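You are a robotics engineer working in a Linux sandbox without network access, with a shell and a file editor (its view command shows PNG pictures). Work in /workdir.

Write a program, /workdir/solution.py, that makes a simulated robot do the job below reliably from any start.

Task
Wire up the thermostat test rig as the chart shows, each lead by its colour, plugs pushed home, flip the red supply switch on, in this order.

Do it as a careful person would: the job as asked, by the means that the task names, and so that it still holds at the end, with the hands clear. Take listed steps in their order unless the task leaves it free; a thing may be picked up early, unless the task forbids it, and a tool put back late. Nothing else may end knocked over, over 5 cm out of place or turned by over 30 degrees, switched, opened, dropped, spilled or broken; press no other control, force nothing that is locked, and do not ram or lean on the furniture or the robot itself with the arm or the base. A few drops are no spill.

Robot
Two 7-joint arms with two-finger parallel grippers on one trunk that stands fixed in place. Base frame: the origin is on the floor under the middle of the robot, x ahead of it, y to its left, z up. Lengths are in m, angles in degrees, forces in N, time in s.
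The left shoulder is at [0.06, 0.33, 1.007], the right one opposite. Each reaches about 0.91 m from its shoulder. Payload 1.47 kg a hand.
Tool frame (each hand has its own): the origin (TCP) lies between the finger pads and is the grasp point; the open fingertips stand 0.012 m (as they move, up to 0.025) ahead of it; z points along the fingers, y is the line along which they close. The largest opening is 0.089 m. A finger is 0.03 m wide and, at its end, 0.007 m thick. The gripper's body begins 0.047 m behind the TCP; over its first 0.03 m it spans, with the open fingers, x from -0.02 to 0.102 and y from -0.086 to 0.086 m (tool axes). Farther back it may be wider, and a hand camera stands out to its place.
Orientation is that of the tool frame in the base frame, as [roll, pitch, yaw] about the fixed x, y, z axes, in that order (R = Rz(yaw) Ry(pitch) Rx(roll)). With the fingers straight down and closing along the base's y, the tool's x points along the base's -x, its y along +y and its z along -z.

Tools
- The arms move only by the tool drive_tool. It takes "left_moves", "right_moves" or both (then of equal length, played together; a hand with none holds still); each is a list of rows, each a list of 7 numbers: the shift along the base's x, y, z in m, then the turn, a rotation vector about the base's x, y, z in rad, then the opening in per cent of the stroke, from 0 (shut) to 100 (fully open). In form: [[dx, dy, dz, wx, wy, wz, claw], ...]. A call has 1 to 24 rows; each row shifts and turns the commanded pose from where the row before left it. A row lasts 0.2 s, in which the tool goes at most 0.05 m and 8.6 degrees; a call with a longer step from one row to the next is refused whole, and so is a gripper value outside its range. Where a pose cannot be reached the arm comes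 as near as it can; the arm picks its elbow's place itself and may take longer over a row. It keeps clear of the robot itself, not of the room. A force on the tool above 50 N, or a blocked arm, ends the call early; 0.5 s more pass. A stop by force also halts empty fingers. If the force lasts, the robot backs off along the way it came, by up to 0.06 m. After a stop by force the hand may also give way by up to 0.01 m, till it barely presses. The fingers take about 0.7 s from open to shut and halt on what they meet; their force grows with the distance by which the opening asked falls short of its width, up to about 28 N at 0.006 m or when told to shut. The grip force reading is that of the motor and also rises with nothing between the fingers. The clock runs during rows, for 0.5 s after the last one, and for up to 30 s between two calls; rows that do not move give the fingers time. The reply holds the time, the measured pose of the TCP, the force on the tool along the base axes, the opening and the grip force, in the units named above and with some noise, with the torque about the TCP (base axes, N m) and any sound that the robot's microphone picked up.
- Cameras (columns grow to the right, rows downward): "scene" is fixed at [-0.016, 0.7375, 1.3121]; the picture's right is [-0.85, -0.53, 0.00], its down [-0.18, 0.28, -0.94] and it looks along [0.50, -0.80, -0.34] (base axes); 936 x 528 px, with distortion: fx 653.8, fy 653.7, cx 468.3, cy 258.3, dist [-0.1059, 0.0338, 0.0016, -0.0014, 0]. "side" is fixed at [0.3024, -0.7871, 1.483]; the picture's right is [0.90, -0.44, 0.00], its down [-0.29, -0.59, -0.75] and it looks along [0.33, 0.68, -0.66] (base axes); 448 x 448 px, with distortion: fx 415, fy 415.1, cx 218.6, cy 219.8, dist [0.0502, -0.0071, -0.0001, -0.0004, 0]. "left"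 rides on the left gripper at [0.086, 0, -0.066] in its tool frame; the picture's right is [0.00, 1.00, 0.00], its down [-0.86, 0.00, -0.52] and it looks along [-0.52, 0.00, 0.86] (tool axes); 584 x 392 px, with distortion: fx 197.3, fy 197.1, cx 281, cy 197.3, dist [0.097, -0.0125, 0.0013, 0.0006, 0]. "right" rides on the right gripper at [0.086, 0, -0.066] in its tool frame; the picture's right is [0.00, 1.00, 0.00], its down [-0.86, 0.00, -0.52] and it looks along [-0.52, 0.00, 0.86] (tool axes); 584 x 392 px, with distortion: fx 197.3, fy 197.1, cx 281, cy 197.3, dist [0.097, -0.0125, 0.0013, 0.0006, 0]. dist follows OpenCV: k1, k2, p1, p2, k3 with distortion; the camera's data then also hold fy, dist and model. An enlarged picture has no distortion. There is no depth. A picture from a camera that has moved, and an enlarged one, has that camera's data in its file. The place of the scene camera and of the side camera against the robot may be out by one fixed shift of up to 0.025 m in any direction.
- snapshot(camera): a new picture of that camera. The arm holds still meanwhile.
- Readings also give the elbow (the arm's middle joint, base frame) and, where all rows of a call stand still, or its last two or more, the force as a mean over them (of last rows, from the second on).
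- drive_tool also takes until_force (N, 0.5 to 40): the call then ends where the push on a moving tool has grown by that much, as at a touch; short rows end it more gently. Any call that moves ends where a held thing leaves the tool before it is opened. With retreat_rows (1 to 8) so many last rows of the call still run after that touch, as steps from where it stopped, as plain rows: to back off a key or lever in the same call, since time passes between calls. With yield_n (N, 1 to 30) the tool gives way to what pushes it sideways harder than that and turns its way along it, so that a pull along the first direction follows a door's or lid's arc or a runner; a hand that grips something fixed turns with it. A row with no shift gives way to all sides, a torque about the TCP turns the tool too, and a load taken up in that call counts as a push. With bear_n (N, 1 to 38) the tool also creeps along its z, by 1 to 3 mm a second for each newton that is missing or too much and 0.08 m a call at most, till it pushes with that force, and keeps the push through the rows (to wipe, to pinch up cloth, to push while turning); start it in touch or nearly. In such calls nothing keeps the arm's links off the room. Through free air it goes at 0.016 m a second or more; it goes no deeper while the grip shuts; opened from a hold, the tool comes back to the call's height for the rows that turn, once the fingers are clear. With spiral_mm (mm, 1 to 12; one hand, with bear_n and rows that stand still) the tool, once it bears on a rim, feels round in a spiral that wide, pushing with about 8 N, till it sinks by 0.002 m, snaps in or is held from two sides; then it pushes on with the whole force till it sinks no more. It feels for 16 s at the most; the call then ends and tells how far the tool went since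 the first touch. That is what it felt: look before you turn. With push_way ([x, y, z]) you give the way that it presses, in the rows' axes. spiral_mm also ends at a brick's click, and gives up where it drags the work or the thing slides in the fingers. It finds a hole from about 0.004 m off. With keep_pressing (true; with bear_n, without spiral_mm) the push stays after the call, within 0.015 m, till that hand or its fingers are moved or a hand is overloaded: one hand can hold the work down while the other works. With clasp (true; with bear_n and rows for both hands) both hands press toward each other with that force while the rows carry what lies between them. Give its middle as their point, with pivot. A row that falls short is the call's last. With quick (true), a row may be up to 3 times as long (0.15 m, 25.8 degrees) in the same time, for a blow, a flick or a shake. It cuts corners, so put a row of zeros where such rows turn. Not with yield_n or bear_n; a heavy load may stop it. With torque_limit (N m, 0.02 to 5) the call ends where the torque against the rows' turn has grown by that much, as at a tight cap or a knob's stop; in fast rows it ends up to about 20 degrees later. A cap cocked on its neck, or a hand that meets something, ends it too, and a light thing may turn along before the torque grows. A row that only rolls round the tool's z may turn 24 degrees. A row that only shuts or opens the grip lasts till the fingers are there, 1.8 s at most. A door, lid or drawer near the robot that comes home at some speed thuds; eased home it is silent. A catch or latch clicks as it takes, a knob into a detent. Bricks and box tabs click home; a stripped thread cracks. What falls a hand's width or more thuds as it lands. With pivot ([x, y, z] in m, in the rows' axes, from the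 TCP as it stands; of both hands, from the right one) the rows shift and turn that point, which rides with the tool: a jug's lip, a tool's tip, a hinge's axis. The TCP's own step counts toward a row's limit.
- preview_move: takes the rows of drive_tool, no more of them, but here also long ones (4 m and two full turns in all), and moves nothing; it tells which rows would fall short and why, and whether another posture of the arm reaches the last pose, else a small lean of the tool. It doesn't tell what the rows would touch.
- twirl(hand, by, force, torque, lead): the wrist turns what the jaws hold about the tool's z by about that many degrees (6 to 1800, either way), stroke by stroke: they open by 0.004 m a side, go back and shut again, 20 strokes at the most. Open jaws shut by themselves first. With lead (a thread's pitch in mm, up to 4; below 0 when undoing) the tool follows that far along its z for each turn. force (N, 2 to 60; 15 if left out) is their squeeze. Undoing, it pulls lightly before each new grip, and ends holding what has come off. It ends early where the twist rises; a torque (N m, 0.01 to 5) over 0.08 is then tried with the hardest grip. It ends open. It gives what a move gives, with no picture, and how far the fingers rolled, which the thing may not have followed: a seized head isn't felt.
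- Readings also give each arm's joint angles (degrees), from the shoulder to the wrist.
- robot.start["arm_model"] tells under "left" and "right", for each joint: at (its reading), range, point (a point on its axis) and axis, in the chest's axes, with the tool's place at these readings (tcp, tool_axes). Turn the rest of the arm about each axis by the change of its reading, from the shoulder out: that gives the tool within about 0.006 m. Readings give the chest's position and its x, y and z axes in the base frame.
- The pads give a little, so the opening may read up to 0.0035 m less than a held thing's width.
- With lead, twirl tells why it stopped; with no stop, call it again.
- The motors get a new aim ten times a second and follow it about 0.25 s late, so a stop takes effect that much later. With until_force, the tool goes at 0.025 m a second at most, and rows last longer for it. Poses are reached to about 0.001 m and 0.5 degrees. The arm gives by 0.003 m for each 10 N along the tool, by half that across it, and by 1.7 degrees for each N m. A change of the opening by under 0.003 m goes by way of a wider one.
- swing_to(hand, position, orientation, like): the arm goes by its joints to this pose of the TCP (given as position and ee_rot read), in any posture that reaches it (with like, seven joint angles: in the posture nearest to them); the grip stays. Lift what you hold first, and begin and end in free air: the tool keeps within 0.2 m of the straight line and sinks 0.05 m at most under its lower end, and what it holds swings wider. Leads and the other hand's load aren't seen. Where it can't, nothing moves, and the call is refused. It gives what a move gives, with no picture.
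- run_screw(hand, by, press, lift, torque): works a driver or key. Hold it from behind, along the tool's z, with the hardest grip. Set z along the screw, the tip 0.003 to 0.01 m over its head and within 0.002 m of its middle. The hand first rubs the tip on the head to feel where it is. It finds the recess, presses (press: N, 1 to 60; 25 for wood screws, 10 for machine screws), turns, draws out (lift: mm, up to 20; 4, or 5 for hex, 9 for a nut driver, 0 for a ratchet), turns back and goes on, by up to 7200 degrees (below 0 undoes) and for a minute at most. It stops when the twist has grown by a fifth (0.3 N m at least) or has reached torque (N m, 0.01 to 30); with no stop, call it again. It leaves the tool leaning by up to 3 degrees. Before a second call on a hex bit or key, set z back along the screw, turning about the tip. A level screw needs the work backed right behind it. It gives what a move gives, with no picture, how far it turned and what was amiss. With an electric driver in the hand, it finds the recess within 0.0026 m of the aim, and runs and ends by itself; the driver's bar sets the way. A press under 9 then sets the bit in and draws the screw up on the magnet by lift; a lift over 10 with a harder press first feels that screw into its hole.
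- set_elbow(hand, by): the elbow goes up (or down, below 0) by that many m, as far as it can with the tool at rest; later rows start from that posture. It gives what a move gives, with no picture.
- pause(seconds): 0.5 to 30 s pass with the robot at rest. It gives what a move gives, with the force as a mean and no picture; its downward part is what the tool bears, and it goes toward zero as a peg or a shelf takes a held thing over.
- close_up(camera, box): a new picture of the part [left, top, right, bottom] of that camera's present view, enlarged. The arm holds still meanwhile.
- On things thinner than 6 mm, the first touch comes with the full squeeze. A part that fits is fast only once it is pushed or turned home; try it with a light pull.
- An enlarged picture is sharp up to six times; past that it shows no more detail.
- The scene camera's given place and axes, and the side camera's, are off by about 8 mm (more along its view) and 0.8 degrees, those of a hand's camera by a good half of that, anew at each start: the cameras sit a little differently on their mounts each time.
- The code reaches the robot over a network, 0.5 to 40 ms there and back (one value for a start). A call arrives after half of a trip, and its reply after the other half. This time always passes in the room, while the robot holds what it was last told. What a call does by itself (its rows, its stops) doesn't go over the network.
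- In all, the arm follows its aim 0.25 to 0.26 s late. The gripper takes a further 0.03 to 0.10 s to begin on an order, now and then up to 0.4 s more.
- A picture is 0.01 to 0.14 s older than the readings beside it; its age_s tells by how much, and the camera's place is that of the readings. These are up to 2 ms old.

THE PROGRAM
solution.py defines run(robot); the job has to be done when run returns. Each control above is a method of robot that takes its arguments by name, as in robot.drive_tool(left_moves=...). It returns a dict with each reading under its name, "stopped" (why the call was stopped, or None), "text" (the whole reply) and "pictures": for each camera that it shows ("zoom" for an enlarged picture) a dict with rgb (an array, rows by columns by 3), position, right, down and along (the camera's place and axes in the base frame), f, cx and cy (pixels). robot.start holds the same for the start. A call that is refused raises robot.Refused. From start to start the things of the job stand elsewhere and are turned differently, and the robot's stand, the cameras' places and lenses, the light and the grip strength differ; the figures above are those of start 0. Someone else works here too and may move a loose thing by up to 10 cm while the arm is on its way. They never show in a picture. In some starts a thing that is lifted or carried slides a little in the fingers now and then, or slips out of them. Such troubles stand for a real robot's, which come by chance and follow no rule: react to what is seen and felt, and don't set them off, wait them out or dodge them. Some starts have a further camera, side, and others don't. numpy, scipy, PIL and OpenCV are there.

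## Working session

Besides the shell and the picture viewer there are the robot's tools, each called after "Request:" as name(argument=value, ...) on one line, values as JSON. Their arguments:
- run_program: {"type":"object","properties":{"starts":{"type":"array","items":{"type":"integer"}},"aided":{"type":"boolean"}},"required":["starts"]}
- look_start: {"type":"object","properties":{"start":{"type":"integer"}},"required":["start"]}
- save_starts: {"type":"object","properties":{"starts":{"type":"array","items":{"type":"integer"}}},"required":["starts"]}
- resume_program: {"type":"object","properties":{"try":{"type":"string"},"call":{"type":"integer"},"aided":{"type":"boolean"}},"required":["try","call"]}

Start 0 reads:
time: 0.0
left_position: [0.3187, 0.0316, 1.1374]
left_ee_rot: [180.0, 0.0, -180.0]
left_ft_force: [1.0, -0.8, -0.2]
left_wrist_torque: [0.01, 0.0, 0.01]
left_grip_width: 0.0888
left_grip_force: 0.1
left_joint angles: [38.9, -14.7, 8.4, 104.0, 2.1, 90.5, -132.9]
left_elbow: [0.0365, 0.3378, 1.307]
right_position: [0.358, -0.2931, 1.1443]
right_ee_rot: [180.0, 0.0, -180.0]
right_ft_force: [0.6, 0.0, 0.7]
right_wrist_torque: [0.0, -0.03, 0.01]
right_grip_width: 0.0889
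right_grip_force: 0.1
right_joint angles: [74.5, -47.7, -36.4, 114.7, -27.0, 105.0, -139.4]
right_elbow: [0.0376, -0.5173, 1.2361]
chest position: [0.0001, -0.0001, 1.0072]
chest axes: [[1.0, 0.0004, 0.0], [-0.0004, 1.0, 0.0], [0.0, 0.0, 1.0]]
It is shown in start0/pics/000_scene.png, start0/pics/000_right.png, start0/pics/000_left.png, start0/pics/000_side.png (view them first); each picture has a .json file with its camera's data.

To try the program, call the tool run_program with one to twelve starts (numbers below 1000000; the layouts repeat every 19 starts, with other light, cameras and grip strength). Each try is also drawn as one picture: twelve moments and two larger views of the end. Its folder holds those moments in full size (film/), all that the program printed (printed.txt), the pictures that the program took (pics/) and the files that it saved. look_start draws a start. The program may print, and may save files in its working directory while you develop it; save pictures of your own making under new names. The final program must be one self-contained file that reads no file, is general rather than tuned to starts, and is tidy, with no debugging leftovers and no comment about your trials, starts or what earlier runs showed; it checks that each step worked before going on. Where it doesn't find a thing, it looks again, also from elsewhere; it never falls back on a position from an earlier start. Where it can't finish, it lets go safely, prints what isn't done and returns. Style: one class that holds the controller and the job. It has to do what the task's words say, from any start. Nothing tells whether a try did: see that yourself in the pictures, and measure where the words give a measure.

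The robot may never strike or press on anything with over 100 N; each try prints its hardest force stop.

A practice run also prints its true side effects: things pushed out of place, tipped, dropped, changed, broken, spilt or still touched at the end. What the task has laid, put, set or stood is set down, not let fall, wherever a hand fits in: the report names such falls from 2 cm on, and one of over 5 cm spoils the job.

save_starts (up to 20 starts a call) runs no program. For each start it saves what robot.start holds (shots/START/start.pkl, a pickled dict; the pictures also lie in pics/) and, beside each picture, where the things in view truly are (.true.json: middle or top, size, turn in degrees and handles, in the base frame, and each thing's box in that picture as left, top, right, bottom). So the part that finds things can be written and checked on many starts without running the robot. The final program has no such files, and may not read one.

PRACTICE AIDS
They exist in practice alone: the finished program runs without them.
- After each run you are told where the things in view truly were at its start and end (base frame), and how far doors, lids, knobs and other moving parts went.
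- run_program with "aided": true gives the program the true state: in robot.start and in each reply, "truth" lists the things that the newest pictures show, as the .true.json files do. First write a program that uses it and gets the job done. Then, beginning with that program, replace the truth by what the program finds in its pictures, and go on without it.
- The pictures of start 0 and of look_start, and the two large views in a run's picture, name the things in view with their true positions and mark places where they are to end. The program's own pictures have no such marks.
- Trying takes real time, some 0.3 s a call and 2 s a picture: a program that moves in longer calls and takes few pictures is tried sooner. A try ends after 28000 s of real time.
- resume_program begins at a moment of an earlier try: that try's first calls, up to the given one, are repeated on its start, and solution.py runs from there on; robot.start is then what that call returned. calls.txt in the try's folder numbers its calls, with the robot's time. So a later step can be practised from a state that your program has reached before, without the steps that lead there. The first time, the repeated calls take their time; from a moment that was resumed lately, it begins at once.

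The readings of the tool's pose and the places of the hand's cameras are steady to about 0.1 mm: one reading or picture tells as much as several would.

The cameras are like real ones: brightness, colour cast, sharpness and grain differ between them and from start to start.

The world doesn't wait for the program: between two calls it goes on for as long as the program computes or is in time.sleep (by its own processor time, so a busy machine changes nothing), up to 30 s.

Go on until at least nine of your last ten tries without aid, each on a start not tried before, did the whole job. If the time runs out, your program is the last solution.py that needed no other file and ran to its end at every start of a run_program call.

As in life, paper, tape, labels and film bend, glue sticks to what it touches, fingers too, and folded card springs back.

```bash
cd /workdir; ls -laR . | head -50; cat start0/pics/*.json; nproc; free -g; python3 -c "import cv2, scipy, numpy; print(cv2.__version__, scipy.__version__, numpy.__version__)"; pip list 2>/dev/null
```

```text
.:
total 16
drwxr-xr-x  4 agent agent 4096 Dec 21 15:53 .
drwxr-xr-x 22 root  root  4096 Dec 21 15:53 ..
drwxr-xr-x  2 agent agent 4096 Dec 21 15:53 pics
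drwxr-xr-x  3 agent agent 4096 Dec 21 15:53 start0

./pics:
total 8
drwxr-xr-x 2 agent agent 4096 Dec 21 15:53 .
drwxr-xr-x 4 agent agent 4096 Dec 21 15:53 ..

./start0:
total 12
drwxr-xr-x 3 agent agent 4096 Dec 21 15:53 .
drwxr-xr-x 4 agent agent 4096 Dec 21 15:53 ..
drwxr-xr-x 2 agent agent 4096 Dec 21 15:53 pics

./start0/pics:
total 1512
drwxr-xr-x 2 agent agent   4096 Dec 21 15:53 .
drwxr-xr-x 3 agent agent   4096 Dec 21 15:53 ..
-rw-r--r-- 1 agent agent    272 Jan  1  1970 000_left.json
-rw-r--r-- 1 agent agent 284316 Jan  1  1970 000_left.png
-rw-r--r-- 1 agent agent    273 Jan  1  1970 000_right.json
-rw-r--r-- 1 agent agent 283797 Jan  1  1970 000_right.png
-rw-r--r-- 1 agent agent    276 Jan  1  1970 000_scene.json
-rw-r--r-- 1 agent agent 651157 Jan  1  1970 000_scene.png
-rw-r--r-- 1 agent agent    277 Jan  1  1970 000_side.json
-rw-r--r-- 1 agent agent 296969 Jan  1  1970 000_side.png
{"position": [0.2324, 0.0324, 1.2038], "right": [-0.001, 1.0, -0.0002], "down": [0.8558, 0.0009, 0.5173], "along": [0.5173, 0.0004, -0.8558], "f": 197.3, "cx": 281.0, "cy": 197.3, "fy": 197.1, "dist": [0.097, -0.0125, 0.0013, 0.0006, 0], "model": "radial", "age_s": 0.067}{"position": [0.2703, -0.2931, 1.2095], "right": [-0.0009, 1.0, -0.0001], "down": [0.8558, 0.0008, 0.5174], "along": [0.5174, 0.0003, -0.8558], "f": 197.3, "cx": 281.0, "cy": 197.3, "fy": 197.1, "dist": [0.097, -0.0125, 0.0013, 0.0006, 0], "model": "radial", "age_s": 0.07}{"position": [-0.016, 0.7375, 1.3121], "right": [-0.8458, -0.5335, 0.0], "down": [-0.179, 0.2838, -0.942], "along": [0.5025, -0.7968, -0.3355], "f": 653.8, "cx": 468.3, "cy": 258.3, "fy": 653.7, "dist": [-0.1059, 0.0338, 0.0016, -0.0014, 0], "model": "radial", "age_s": 0.066}{"position": [0.3024, -0.7871, 1.483], "right": [0.8989, -0.4381, 0.0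], "down": [-0.2881, -0.591, -0.7535], "along": [0.3301, 0.6773, -0.6575], "f": 415.0, "cx": 218.6, "cy": 219.8, "fy": 415.1, "dist": [0.0502, -0.0071, -0.0001, -0.0004, 0], "model": "radial", "age_s": 0.088}2
               total        used        free      shared  buff/cache   available
Mem:               3           0           3           0           0           3
Swap:              0           0           0
4.12.0 1.16.1 2.3.5
```

View /workdir/start0/pics/000_scene.png

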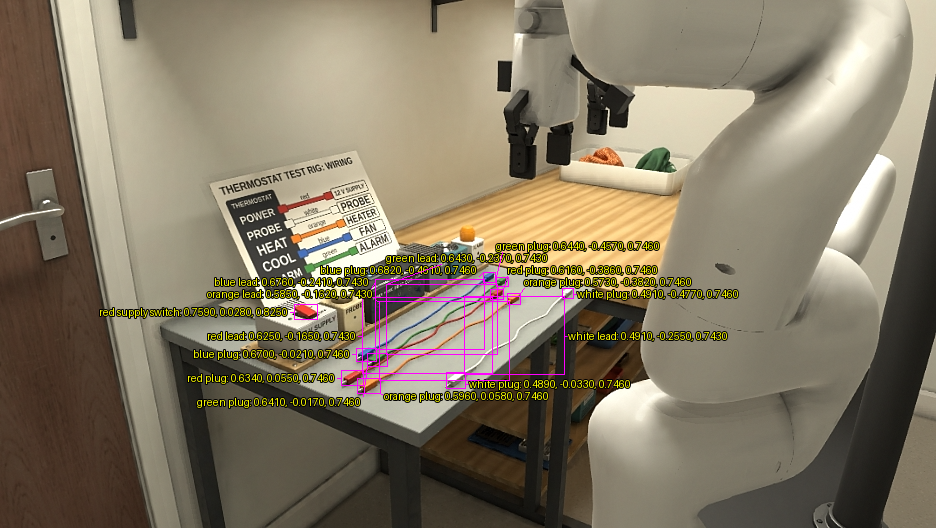

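View /workdir/start0/pics/000_right.png

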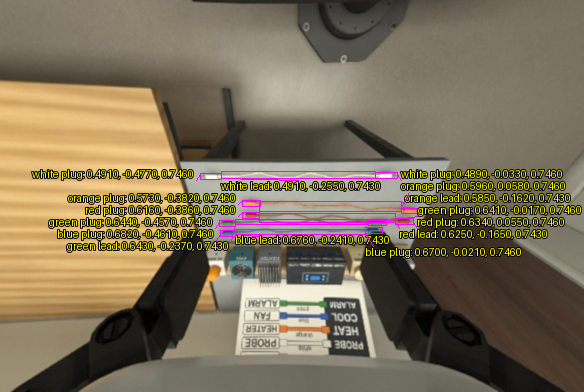

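View /workdir/start0/pics/000_left.png

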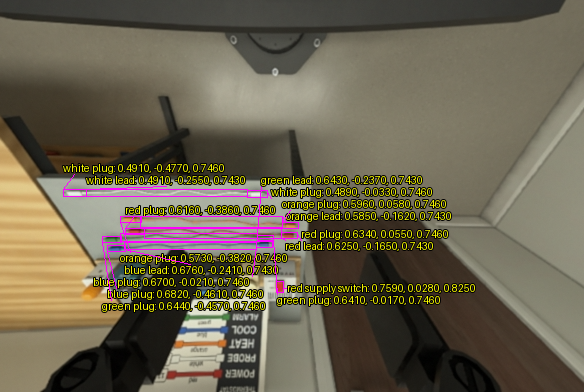

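View /workdir/start0/pics/000_side.png

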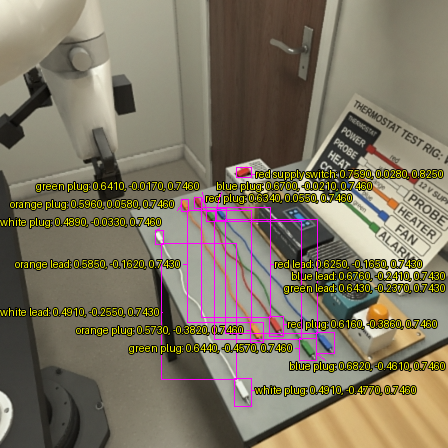

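Request:
save_starts(starts=[0,1,2,3,4,5,6,7,8,9,10,11,12,13,14,15,16,17,18])

```text
shots/0: start.pkl, pics/000_scene.true.json, pics/000_right.true.json, pics/000_left.true.json, pics/000_side.true.json
shots/1: start.pkl, pics/000_scene.true.json, pics/000_right.true.json, pics/000_left.true.json, pics/000_side.true.json
shots/2: start.pkl, pics/000_scene.true.json, pics/000_right.true.json, pics/000_left.true.json, pics/000_side.true.json
shots/3: start.pkl, pics/000_scene.true.json, pics/000_right.true.json, pics/000_left.true.json, pics/000_side.true.json
shots/4: start.pkl, pics/000_scene.true.json, pics/000_right.true.json, pics/000_left.true.json, pics/000_side.true.json
shots/5: start.pkl, pics/000_scene.true.json, pics/000_right.true.json, pics/000_left.true.json, pics/000_side.true.json
shots/6: start.pkl, pics/000_scene.true.json, pics/000_right.true.json, pics/000_left.true.json, pics/000_side.true.json
shots/7: start.pkl, pics/000_scene.true.json, pics/000_right.true.json, pics/000_left.true.json, pics/000_side.true.json
shots/8: start.pkl, pics/000_scene.true.json, pics/000_right.true.json, pics/000_left.true.json, pics/000_side.true.json
shots/9: start.pkl, pics/000_scene.true.json, pics/000_right.true.json, pics/000_left.true.json, pics/000_side.true.json
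shots/10: start.pkl, pics/000_scene.true.json, pics/000_right.true.json, pics/000_left.true.json, pics/000_side.true.json
shots/11: start.pkl, pics/000_scene.true.json, pics/000_right.true.json, pics/000_left.true.json, pics/000_side.true.json
shots/12: start.pkl, pics/000_scene.true.json, pics/000_right.true.json, pics/000_left.true.json, pics/000_side.true.json
shots/13: start.pkl, pics/000_scene.true.json, pics/000_right.true.json, pics/000_left.true.json, pics/000_side.true.json
shots/14: start.pkl, pics/000_scene.true.json, pics/000_right.true.json, pics/000_left.true.json, pics/000_side.true.json
shots/15: start.pkl, pics/000_scene.true.json, pics/000_right.true.json, pics/000_left.true.json, pics/000_side.true.json
shots/16: start.pkl, pics/000_scene.true.json, pics/000_right.true.json, pics/000_left.true.json, pics/000_side.true.json
shots/17: start.pkl, pics/000_scene.true.json, pics/000_right.true.json, pics/000_left.true.json, pics/000_side.true.json
shots/18: start.pkl, pics/000_scene.true.json, pics/000_right.true.json, pics/000_left.true.json, pics/000_side.true.json
```

```bash
cd /workdir; ls shots/0 shots/0/pics; python3 -c "
import pickle,json
s=pickle.load(open('shots/0/start.pkl','rb'))
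for k,v in s.items():
    if k=='pictures':
        for c,p in v.items(): print(c,{a:(b.shape if a=='rgb' else b) for a,b in p.items()})
    else: print(k,':',v)
"; cat shots/0/pics/000_scene.true.json
```

```text
shots/0:
pics
start.pkl

shots/0/pics:
000_left.json
000_left.png
000_left.true.json
000_right.json
000_right.png
000_right.true.json
000_scene.json
000_scene.png
000_scene.true.json
000_side.json
000_side.png
000_side.true.json
stopped : None
text : time: 0.0
left_position: [0.3187, 0.0316, 1.1374]
left_ee_rot: [180.0, 0.0, -180.0]
left_ft_force: [1.0, -0.8, -0.2]
left_wrist_torque: [0.01, 0.0, 0.01]
left_grip_width: 0.0888
left_grip_force: 0.1
left_joint angles: [38.9, -14.7, 8.4, 104.0, 2.1, 90.5, -132.9]
left_elbow: [0.0365, 0.3378, 1.307]
right_position: [0.358, -0.2931, 1.1443]
right_ee_rot: [180.0, 0.0, -180.0]
right_ft_force: [0.6, 0.0, 0.7]
right_wrist_torque: [0.0, -0.03, 0.01]
right_grip_width: 0.0889
right_grip_force: 0.1
right_joint angles: [74.5, -47.7, -36.4, 114.7, -27.0, 105.0, -139.4]
right_elbow: [0.0376, -0.5173, 1.2361]
chest position: [0.0001, -0.0001, 1.0072]
chest axes: [[1.0, 0.0004, 0.0], [-0.0004, 1.0, 0.0], [0.0, 0.0, 1.0]]
time : 0.0
left_position : [0.3187, 0.0316, 1.1374]
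left_ee_rot : [180.0, 0.0, -180.0]
left_ft_force : [1.0, -0.8, -0.2]
left_wrist_torque : [0.01, 0.0, 0.01]
left_grip_width : 0.0888
left_grip_force : 0.1
left_joint angles : [38.9, -14.7, 8.4, 104.0, 2.1, 90.5, -132.9]
left_elbow : [0.0365, 0.3378, 1.307]
right_position : [0.358, -0.2931, 1.1443]
right_ee_rot : [180.0, 0.0, -180.0]
right_ft_force : [0.6, 0.0, 0.7]
right_wrist_torque : [0.0, -0.03, 0.01]
right_grip_width : 0.0889
right_grip_force : 0.1
right_joint angles : [74.5, -47.7, -36.4, 114.7, -27.0, 105.0, -139.4]
right_elbow : [0.0376, -0.5173, 1.2361]
chest position : [0.0001, -0.0001, 1.0072]
chest axes : [[1.0, 0.0004, 0.0], [-0.0004, 1.0, 0.0], [0.0, 0.0, 1.0]]
scene {'position': array([-0.016 ,  0.7375,  1.3121]), 'right': array([-0.8458, -0.5335,  0.    ]), 'down': array([-0.179 ,  0.2838, -0.942 ]), 'along': array([ 0.5025, -0.7968, -0.3355]), 'f': 653.8, 'cx': 468.3, 'cy': 258.3, 'fy': 653.7, 'dist': array([-0.1059,  0.0338,  0.0016, -0.0014,  0.    ]), 'model': 'radial', 'age_s': 0.066, 'rgb': (528, 936, 3)}
right {'position': array([ 0.2703, -0.2931,  1.2095]), 'right': array([-9.e-04,  1.e+00, -1.e-04]), 'down': array([8.558e-01, 8.000e-04, 5.174e-01]), 'along': array([ 5.174e-01,  3.000e-04, -8.558e-01]), 'f': 197.3, 'cx': 281.0, 'cy': 197.3, 'fy': 197.1, 'dist': array([ 0.097 , -0.0125,  0.0013,  0.0006,  0.    ]), 'model': 'radial', 'age_s': 0.07, 'rgb': (392, 584, 3)}
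left {'position': array([0.2324, 0.0324, 1.2038]), 'right': array([-1.e-03,  1.e+00, -2.e-04]), 'down': array([0.8558, 0.0009, 0.5173]), 'along': array([ 5.173e-01,  4.000e-04, -8.558e-01]), 'f': 197.3, 'cx': 281.0, 'cy': 197.3, 'fy': 197.1, 'dist': array([ 0.097 , -0.0125,  0.0013,  0.0006,  0.    ]), 'model': 'radial', 'age_s': 0.067, 'rgb': (392, 584, 3)}
side {'position': array([ 0.3024, -0.7871,  1.483 ]), 'right': array([ 0.8989, -0.4381,  0.    ]), 'down': array([-0.2881, -0.591 , -0.7535]), 'along': array([ 0.3301,  0.6773, -0.6575]), 'f': 415.0, 'cx': 218.6, 'cy': 219.8, 'fy': 415.1, 'dist': array([ 0.0502, -0.0071, -0.0001, -0.0004,  0.    ]), 'model': 'radial', 'age_s': 0.088, 'rgb': (448, 448, 3)}
arm_model : {'left': {'at': [38.94, -14.72, 8.37, 104.05, 2.12, 90.52, -132.91], 'range': [[-175.0, 175.0], [-116.0, 118.0], [-175.0, 175.0], [-3.0, 181.0], [-175.0, 175.0], [-95.0, 178.0], [-175.0, 175.0]], 'point': [[0.06, 0.33, 0.0], [0.06, 0.33, 0.0], [0.0021, 0.3768, 0.2834], [0.0364, 0.3393, 0.2966], [0.2671, 0.0871, 0.3771], [0.2671, 0.0871, 0.3771], [0.3189, 0.0315, 0.2801]], 'axis': [[0.0, 0.0, -1.0], [0.6285, 0.7778, 0.0], [0.1976, -0.1597, -0.9672], [0.7314, 0.681, 0.037], [-0.6812, 0.7321, -0.0091], [0.7321, 0.6812, 0.0], [0.0, 0.0, 1.0]], 'slides': [False, False, False, False, False, False, False], 'tcp': [0.3189, 0.0315, 0.1303], 'tool_axes': [[-1.0, -0.0005, 0.0], [-0.0005, 1.0, 0.0], [0.0, 0.0, -1.0]]}, 'right': {'at': [74.48, -47.65, -36.39, 114.73, -26.99, 104.98, -139.45], 'range': [[-175.0, 175.0], [-116.0, 118.0], [-175.0, 175.0], [-3.0, 181.0], [-175.0, 175.0], [-95.0, 178.0], [-175.0, 175.0]], 'point': [[0.06, -0.33, 0.0], [0.06, -0.33, 0.0], [0.0021, -0.5387, 0.1974], [0.0397, -0.5196, 0.2286], [0.3003, -0.3427, 0.3839], [0.3003, -0.3427, 0.3839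], [0.358, -0.2932, 0.2869]], 'axis': [[0.0, 0.0, 1.0], [-0.9635, 0.2676, 0.0], [-0.1978, -0.7121, 0.6736], [-0.6688, 0.6005, 0.4384], [0.7337, 0.6284, 0.2586], [-0.6505, 0.7595, 0.0], [0.0001, 0.0, -1.0]], 'slides': [False, False, False, False, False, False, False], 'tcp': [0.358, -0.2932, 0.1371], 'tool_axes': [[-1.0, -0.0005, -0.0001], [-0.0005, 1.0, 0.0], [0.0001, 0.0, -1.0]]}}
{"time_s": 0.0, "things": [{"name": "red lead", "centre": [0.625, -0.165, 0.743], "corners": [[0.617, -0.363, 0.746], [0.617, -0.363, 0.746], [0.633, 0.032, 0.746], [0.633, 0.032, 0.746]], "top_z": 0.746, "box": [362, 297, 492, 373]}, {"name": "red plug", "centre": [0.634, 0.055, 0.746], "size": [0.012, 0.012, 0.048], "yaw": 93.0, "tilt": 90, "foot_top_z": [0.74, 0.752], "box": [341, 370, 363, 385]}, {"name": "red plug", "centre": [0.616, -0.386, 0.746], "size": [0.012, 0.012, 0.048], "yaw": 111.0, "tilt": 90, "foot_top_z": [0.74, 0.752], "box": [490, 289, 503, 299]}, {"name": "white lead", "centre": [0.491, -0.255, 0.743], "corners": [[0.489, -0.057, 0.746], [0.491, -0.453, 0.746], [0.491, -0.453, 0.746], [0.489, -0.057, 0.746]], "top_z": 0.746, "box": [464, 296, 564, 374]}, {"name": "white plug", "centre": [0.489, -0.033, 0.746], "size": [0.012, 0.012, 0.053], "yaw": 104.0, "tilt": 90, "foot_top_z": [0.74, 0.752], "box": [446, 372, 465, 388]}, {"name": "white plug", "centre": [0.491, -0.477, 0.746], "size": [0.012, 0.012, 0.053], "yaw": 96.0, "tilt": 90, "foot_top_z": [0.74, 0.752], "box": [562, 288, 573, 298]}, {"name": "orange lead", "centre": [0.585, -0.162, 0.743], "corners": [[0.574, -0.36, 0.746], [0.574, -0.36, 0.746], [0.595, 0.036, 0.746], [0.595, 0.036, 0.746]], "top_z": 0.746, "box": [379, 301, 509, 380]}, {"name": "orange plug", "centre": [0.596, 0.058, 0.746], "size": [0.012, 0.012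, 0.048], "yaw": 123.0, "tilt": 90, "foot_top_z": [0.74, 0.752], "box": [357, 378, 380, 393]}, {"name": "orange plug", "centre": [0.573, -0.382, 0.746], "size": [0.012, 0.012, 0.048], "yaw": 107.0, "tilt": 90, "foot_top_z": [0.74, 0.752], "box": [507, 293, 520, 304]}, {"name": "blue lead", "centre": [0.676, -0.241, 0.743], "corners": [[0.67, -0.043, 0.746], [0.681, -0.439, 0.746], [0.681, -0.439, 0.746], [0.67, -0.043, 0.746]], "top_z": 0.746, "box": [375, 279, 484, 349]}, {"name": "blue plug", "centre": [0.67, -0.021, 0.746], "size": [0.012, 0.012, 0.048], "yaw": 117.0, "tilt": 90, "foot_top_z": [0.74, 0.752], "box": [356, 348, 376, 361]}, {"name": "blue plug", "centre": [0.682, -0.461, 0.746], "size": [0.012, 0.012, 0.048], "yaw": 116.0, "tilt": 90, "foot_top_z": [0.74, 0.752], "box": [483, 272, 495, 282]}, {"name": "green lead", "centre": [0.643, -0.237, 0.743], "corners": [[0.641, -0.039, 0.746], [0.644, -0.435, 0.746], [0.644, -0.435, 0.746], [0.641, -0.039, 0.746]], "top_z": 0.746, "box": [386, 284, 497, 354]}, {"name": "green plug", "centre": [0.641, -0.017, 0.746], "size": [0.012, 0.012, 0.048], "yaw": 110.0, "tilt": 90, "foot_top_z": [0.74, 0.752], "box": [367, 353, 387, 366]}, {"name": "green plug", "centre": [0.644, -0.457, 0.746], "size": [0.012, 0.012, 0.048], "yaw": 99.0, "tilt": 90, "foot_top_z": [0.74, 0.752], "box": [496, 277, 508, 286]}, {"name": "red supply switch", "centre": [0.759, 0.028, 0.825], "handles": [[0.759, 0.028, 0.828]], "moves": "turns", "axis": [0.0, 1.0, 0.0], "pivot": [0.76, 0.028, 0.822], "now": -12.0, "shut_open": [-12.0, 12.0], "box": [294, 304, 317, 319]}]}
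```

```bash
cd /workdir; mkdir -p view; cat > mont.py <<'E'
import cv2, numpy as np, pickle, sys
def load(i): return pickle.load(open(f'shots/{i}/start.pkl','rb'))
if __name__=='__main__':
  for i in range(19):
    s=load(i); print(i, s['left_position'], s['right_position'], s['chest position'], {c:(p['rgb'].shape[:2],p['f'], np.round(p['position'],2).tolist()) for c,p in s['pictures'].items()})
  for k in range(0,19,6):
    ims=[]
    for i in range(k,min(k+6,19)):
        im=load(i)['pictures']['scene']['rgb'][:,:,::-1].copy()
        im=cv2.resize(im,(936,528)); cv2.putText(im,str(i),(10,30),0,1,(0,0,255),2); ims.append(im)
    while len(ims)<6: ims.append(np.zeros_like(ims[0]))
    cv2.imwrite(f'view/scene_{k}.png',np.vstack([np.hstack(ims[j:j+2]) for j in (0,2,4)]))
E
python3 mont.py
```

```text
0 [0.3187, 0.0316, 1.1374] [0.358, -0.2931, 1.1443] [0.0001, -0.0001, 1.0072] {'scene': ((528, 936), 653.8, [-0.02, 0.74, 1.31]), 'right': ((392, 584), 197.3, [0.27, -0.29, 1.21]), 'left': ((392, 584), 197.3, [0.23, 0.03, 1.2]), 'side': ((448, 448), 415.0, [0.3, -0.79, 1.48])}
1 [0.3675, 0.1348, 1.1461] [0.346, -0.1832, 1.1191] [0.0001, 0.0002, 1.0072] {'scene': ((528, 936), 540.5, [0.22, 0.62, 1.23]), 'right': ((392, 584), 197.3, [0.26, -0.18, 1.18]), 'left': ((392, 584), 197.3, [0.28, 0.13, 1.21]), 'side': ((448, 448), 595.7, [0.18, -0.76, 1.9])}
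2 [0.3783, 0.1008, 1.1219] [0.3426, -0.1896, 1.167] [0.0002, -0.0001, 1.0069] {'scene': ((528, 936), 556.1, [0.29, -0.95, 1.13]), 'right': ((392, 584), 197.3, [0.26, -0.19, 1.23]), 'left': ((392, 584), 197.3, [0.29, 0.1, 1.19]), 'side': ((448, 448), 444.0, [0.13, -0.58, 1.57])}
3 [0.3684, 0.1334, 1.126] [0.3504, -0.1744, 1.103] [-0.0001, -0.0, 1.007] {'scene': ((528, 936), 563.9, [0.22, 0.66, 1.24]), 'right': ((392, 584), 197.3, [0.26, -0.18, 1.17]), 'left': ((392, 584), 197.3, [0.28, 0.13, 1.19]), 'side': ((448, 448), 413.4, [0.24, -0.69, 1.44])}
4 [0.3813, 0.0893, 1.0774] [0.3272, -0.2151, 1.1597] [0.0002, -0.0, 1.0072] {'scene': ((528, 936), 548.7, [0.12, -0.8, 1.26]), 'right': ((392, 584), 197.3, [0.24, -0.22, 1.23]), 'left': ((392, 584), 197.3, [0.29, 0.09, 1.14]), 'side': ((448, 448), 604.6, [-0.07, -0.85, 2.25])}
5 [0.3808, 0.0919, 1.1767] [0.3707, -0.2767, 1.12] [0.0, -0.0001, 1.0069] {'scene': ((528, 936), 653.8, [-0.01, -1.21, 1.21]), 'right': ((392, 584), 197.3, [0.28, -0.28, 1.19]), 'left': ((392, 584), 197.3, [0.29, 0.09, 1.24]), 'side': ((448, 448), 553.0, [0.22, -0.74, 1.51])}
6 [0.3821, 0.0853, 1.1515] [0.306, -0.2448, 1.1681] [0.0001, 0.0, 1.0069] {'scene': ((528, 936), 523.5, [0.23, -0.97, 1.24]), 'right': ((392, 584), 197.3, [0.22, -0.24, 1.23]), 'left': ((392, 584), 197.3, [0.3, 0.09, 1.22]), 'side': ((448, 448), 584.8, [0.22, -0.97, 1.85])}
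7 [0.3827, 0.0824, 1.1832] [0.3843, -0.257, 1.1155] [0.0001, 0.0, 1.007] {'scene': ((528, 936), 617.6, [-0.1, -0.74, 1.1]), 'right': ((392, 584), 197.3, [0.3, -0.26, 1.18]), 'left': ((392, 584), 197.3, [0.3, 0.08, 1.25]), 'side': ((448, 448), 596.5, [0.28, 0.75, 1.76])}
8 [0.3821, 0.0862, 1.0946] [0.3271, -0.2155, 1.1565] [0.0001, 0.0002, 1.0072] {'scene': ((528, 936), 571.6, [0.08, 0.5, 1.11]), 'right': ((392, 584), 197.3, [0.24, -0.22, 1.22]), 'left': ((392, 584), 197.3, [0.3, 0.09, 1.16]), 'side': ((448, 448), 410.5, [0.33, -0.72, 1.54])}
9 [0.3349, 0.203, 1.1808] [0.3781, -0.1025, 1.0925] [0.0001, -0.0, 1.0069] {'scene': ((528, 936), 549.7, [0.36, 0.75, 1.25]), 'right': ((392, 584), 197.3, [0.29, -0.1, 1.16]), 'left': ((392, 584), 197.3, [0.25, 0.2, 1.25]), 'side': ((448, 448), 417.1, [0.3, -0.68, 1.39])}
10 [0.3745, 0.114, 1.0994] [0.3637, -0.1452, 1.1835] [-0.0, 0.0001, 1.0072] {'scene': ((528, 936), 653.8, [0.11, -1.13, 1.3]), 'right': ((392, 584), 197.3, [0.28, -0.15, 1.25]), 'left': ((392, 584), 197.3, [0.29, 0.11, 1.17]), 'side': ((448, 448), 429.6, [0.17, 0.59, 1.37])}
11 [0.3783, 0.1011, 1.1137] [0.4187, -0.27, 1.0862] [-0.0001, -0.0, 1.007] {'scene': ((528, 936), 653.8, [0.05, -1.2, 1.16]), 'right': ((392, 584), 197.3, [0.33, -0.27, 1.15]), 'left': ((392, 584), 197.3, [0.29, 0.1, 1.18]), 'side': ((448, 448), 427.1, [0.32, -0.71, 1.52])}
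12 [0.3632, 0.1458, 1.1424] [0.3402, -0.1936, 1.1759] [0.0001, -0.0001, 1.0071] {'scene': ((528, 936), 520.1, [0.26, -0.86, 1.27]), 'right': ((392, 584), 197.3, [0.25, -0.19, 1.24]), 'left': ((392, 584), 197.3, [0.28, 0.15, 1.21]), 'side': ((448, 448), 604.6, [0.01, -1.15, 2.07])}
13 [0.3805, 0.092, 1.0858] [0.3612, -0.151, 1.1837] [0.0, -0.0001, 1.0069] {'scene': ((528, 936), 540.6, [0.08, 0.54, 1.23]), 'right': ((392, 584), 197.3, [0.28, -0.15, 1.25]), 'left': ((392, 584), 197.3, [0.29, 0.09, 1.15]), 'side': ((448, 448), 448.0, [0.26, -0.57, 1.59])}
14 [0.3858, 0.0673, 1.1565] [0.3749, -0.2714, 1.1233] [0.0002, -0.0, 1.007] {'scene': ((528, 936), 653.8, [0.06, -1.18, 1.33]), 'right': ((392, 584), 197.3, [0.29, -0.27, 1.19]), 'left': ((392, 584), 197.3, [0.3, 0.07, 1.22]), 'side': ((448, 448), 402.2, [0.46, -0.68, 1.6])}
15 [0.3677, 0.1346, 1.1714] [0.3435, -0.1877, 1.1178] [-0.0, -0.0001, 1.007] {'scene': ((528, 936), 554.5, [0.21, 0.65, 1.23]), 'right': ((392, 584), 197.3, [0.26, -0.19, 1.18]), 'left': ((392, 584), 197.3, [0.28, 0.14, 1.24]), 'side': ((448, 448), 417.1, [0.37, -0.66, 1.59])}
16 [0.3178, 0.041, 1.1446] [0.3532, -0.299, 1.1508] [0.0, 0.0001, 1.007] {'scene': ((528, 936), 561.8, [0.4, 0.54, 1.2]), 'right': ((392, 584), 197.3, [0.27, -0.3, 1.22]), 'left': ((392, 584), 197.3, [0.23, 0.04, 1.21]), 'side': ((448, 448), 419.0, [0.41, -0.75, 1.59])}
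17 [0.3767, 0.107, 1.1365] [0.3595, -0.1556, 1.1155] [-0.0001, -0.0001, 1.0071] {'scene': ((528, 936), 575.3, [0.02, -0.79, 1.1]), 'right': ((392, 584), 197.3, [0.27, -0.16, 1.18]), 'left': ((392, 584), 197.3, [0.29, 0.11, 1.2]), 'side': ((448, 448), 422.7, [0.29, 0.55, 1.4])}
18 [0.3437, 0.1878, 1.1044] [0.3756, -0.1107, 1.1798] [-0.0002, 0.0, 1.0071] {'scene': ((528, 936), 542.0, [0.27, 0.75, 1.16]), 'right': ((392, 584), 197.3, [0.29, -0.11, 1.25]), 'left': ((392, 584), 197.3, [0.26, 0.19, 1.17]), 'side': ((448, 448), 424.4, [0.35, -0.54, 1.59])}
```

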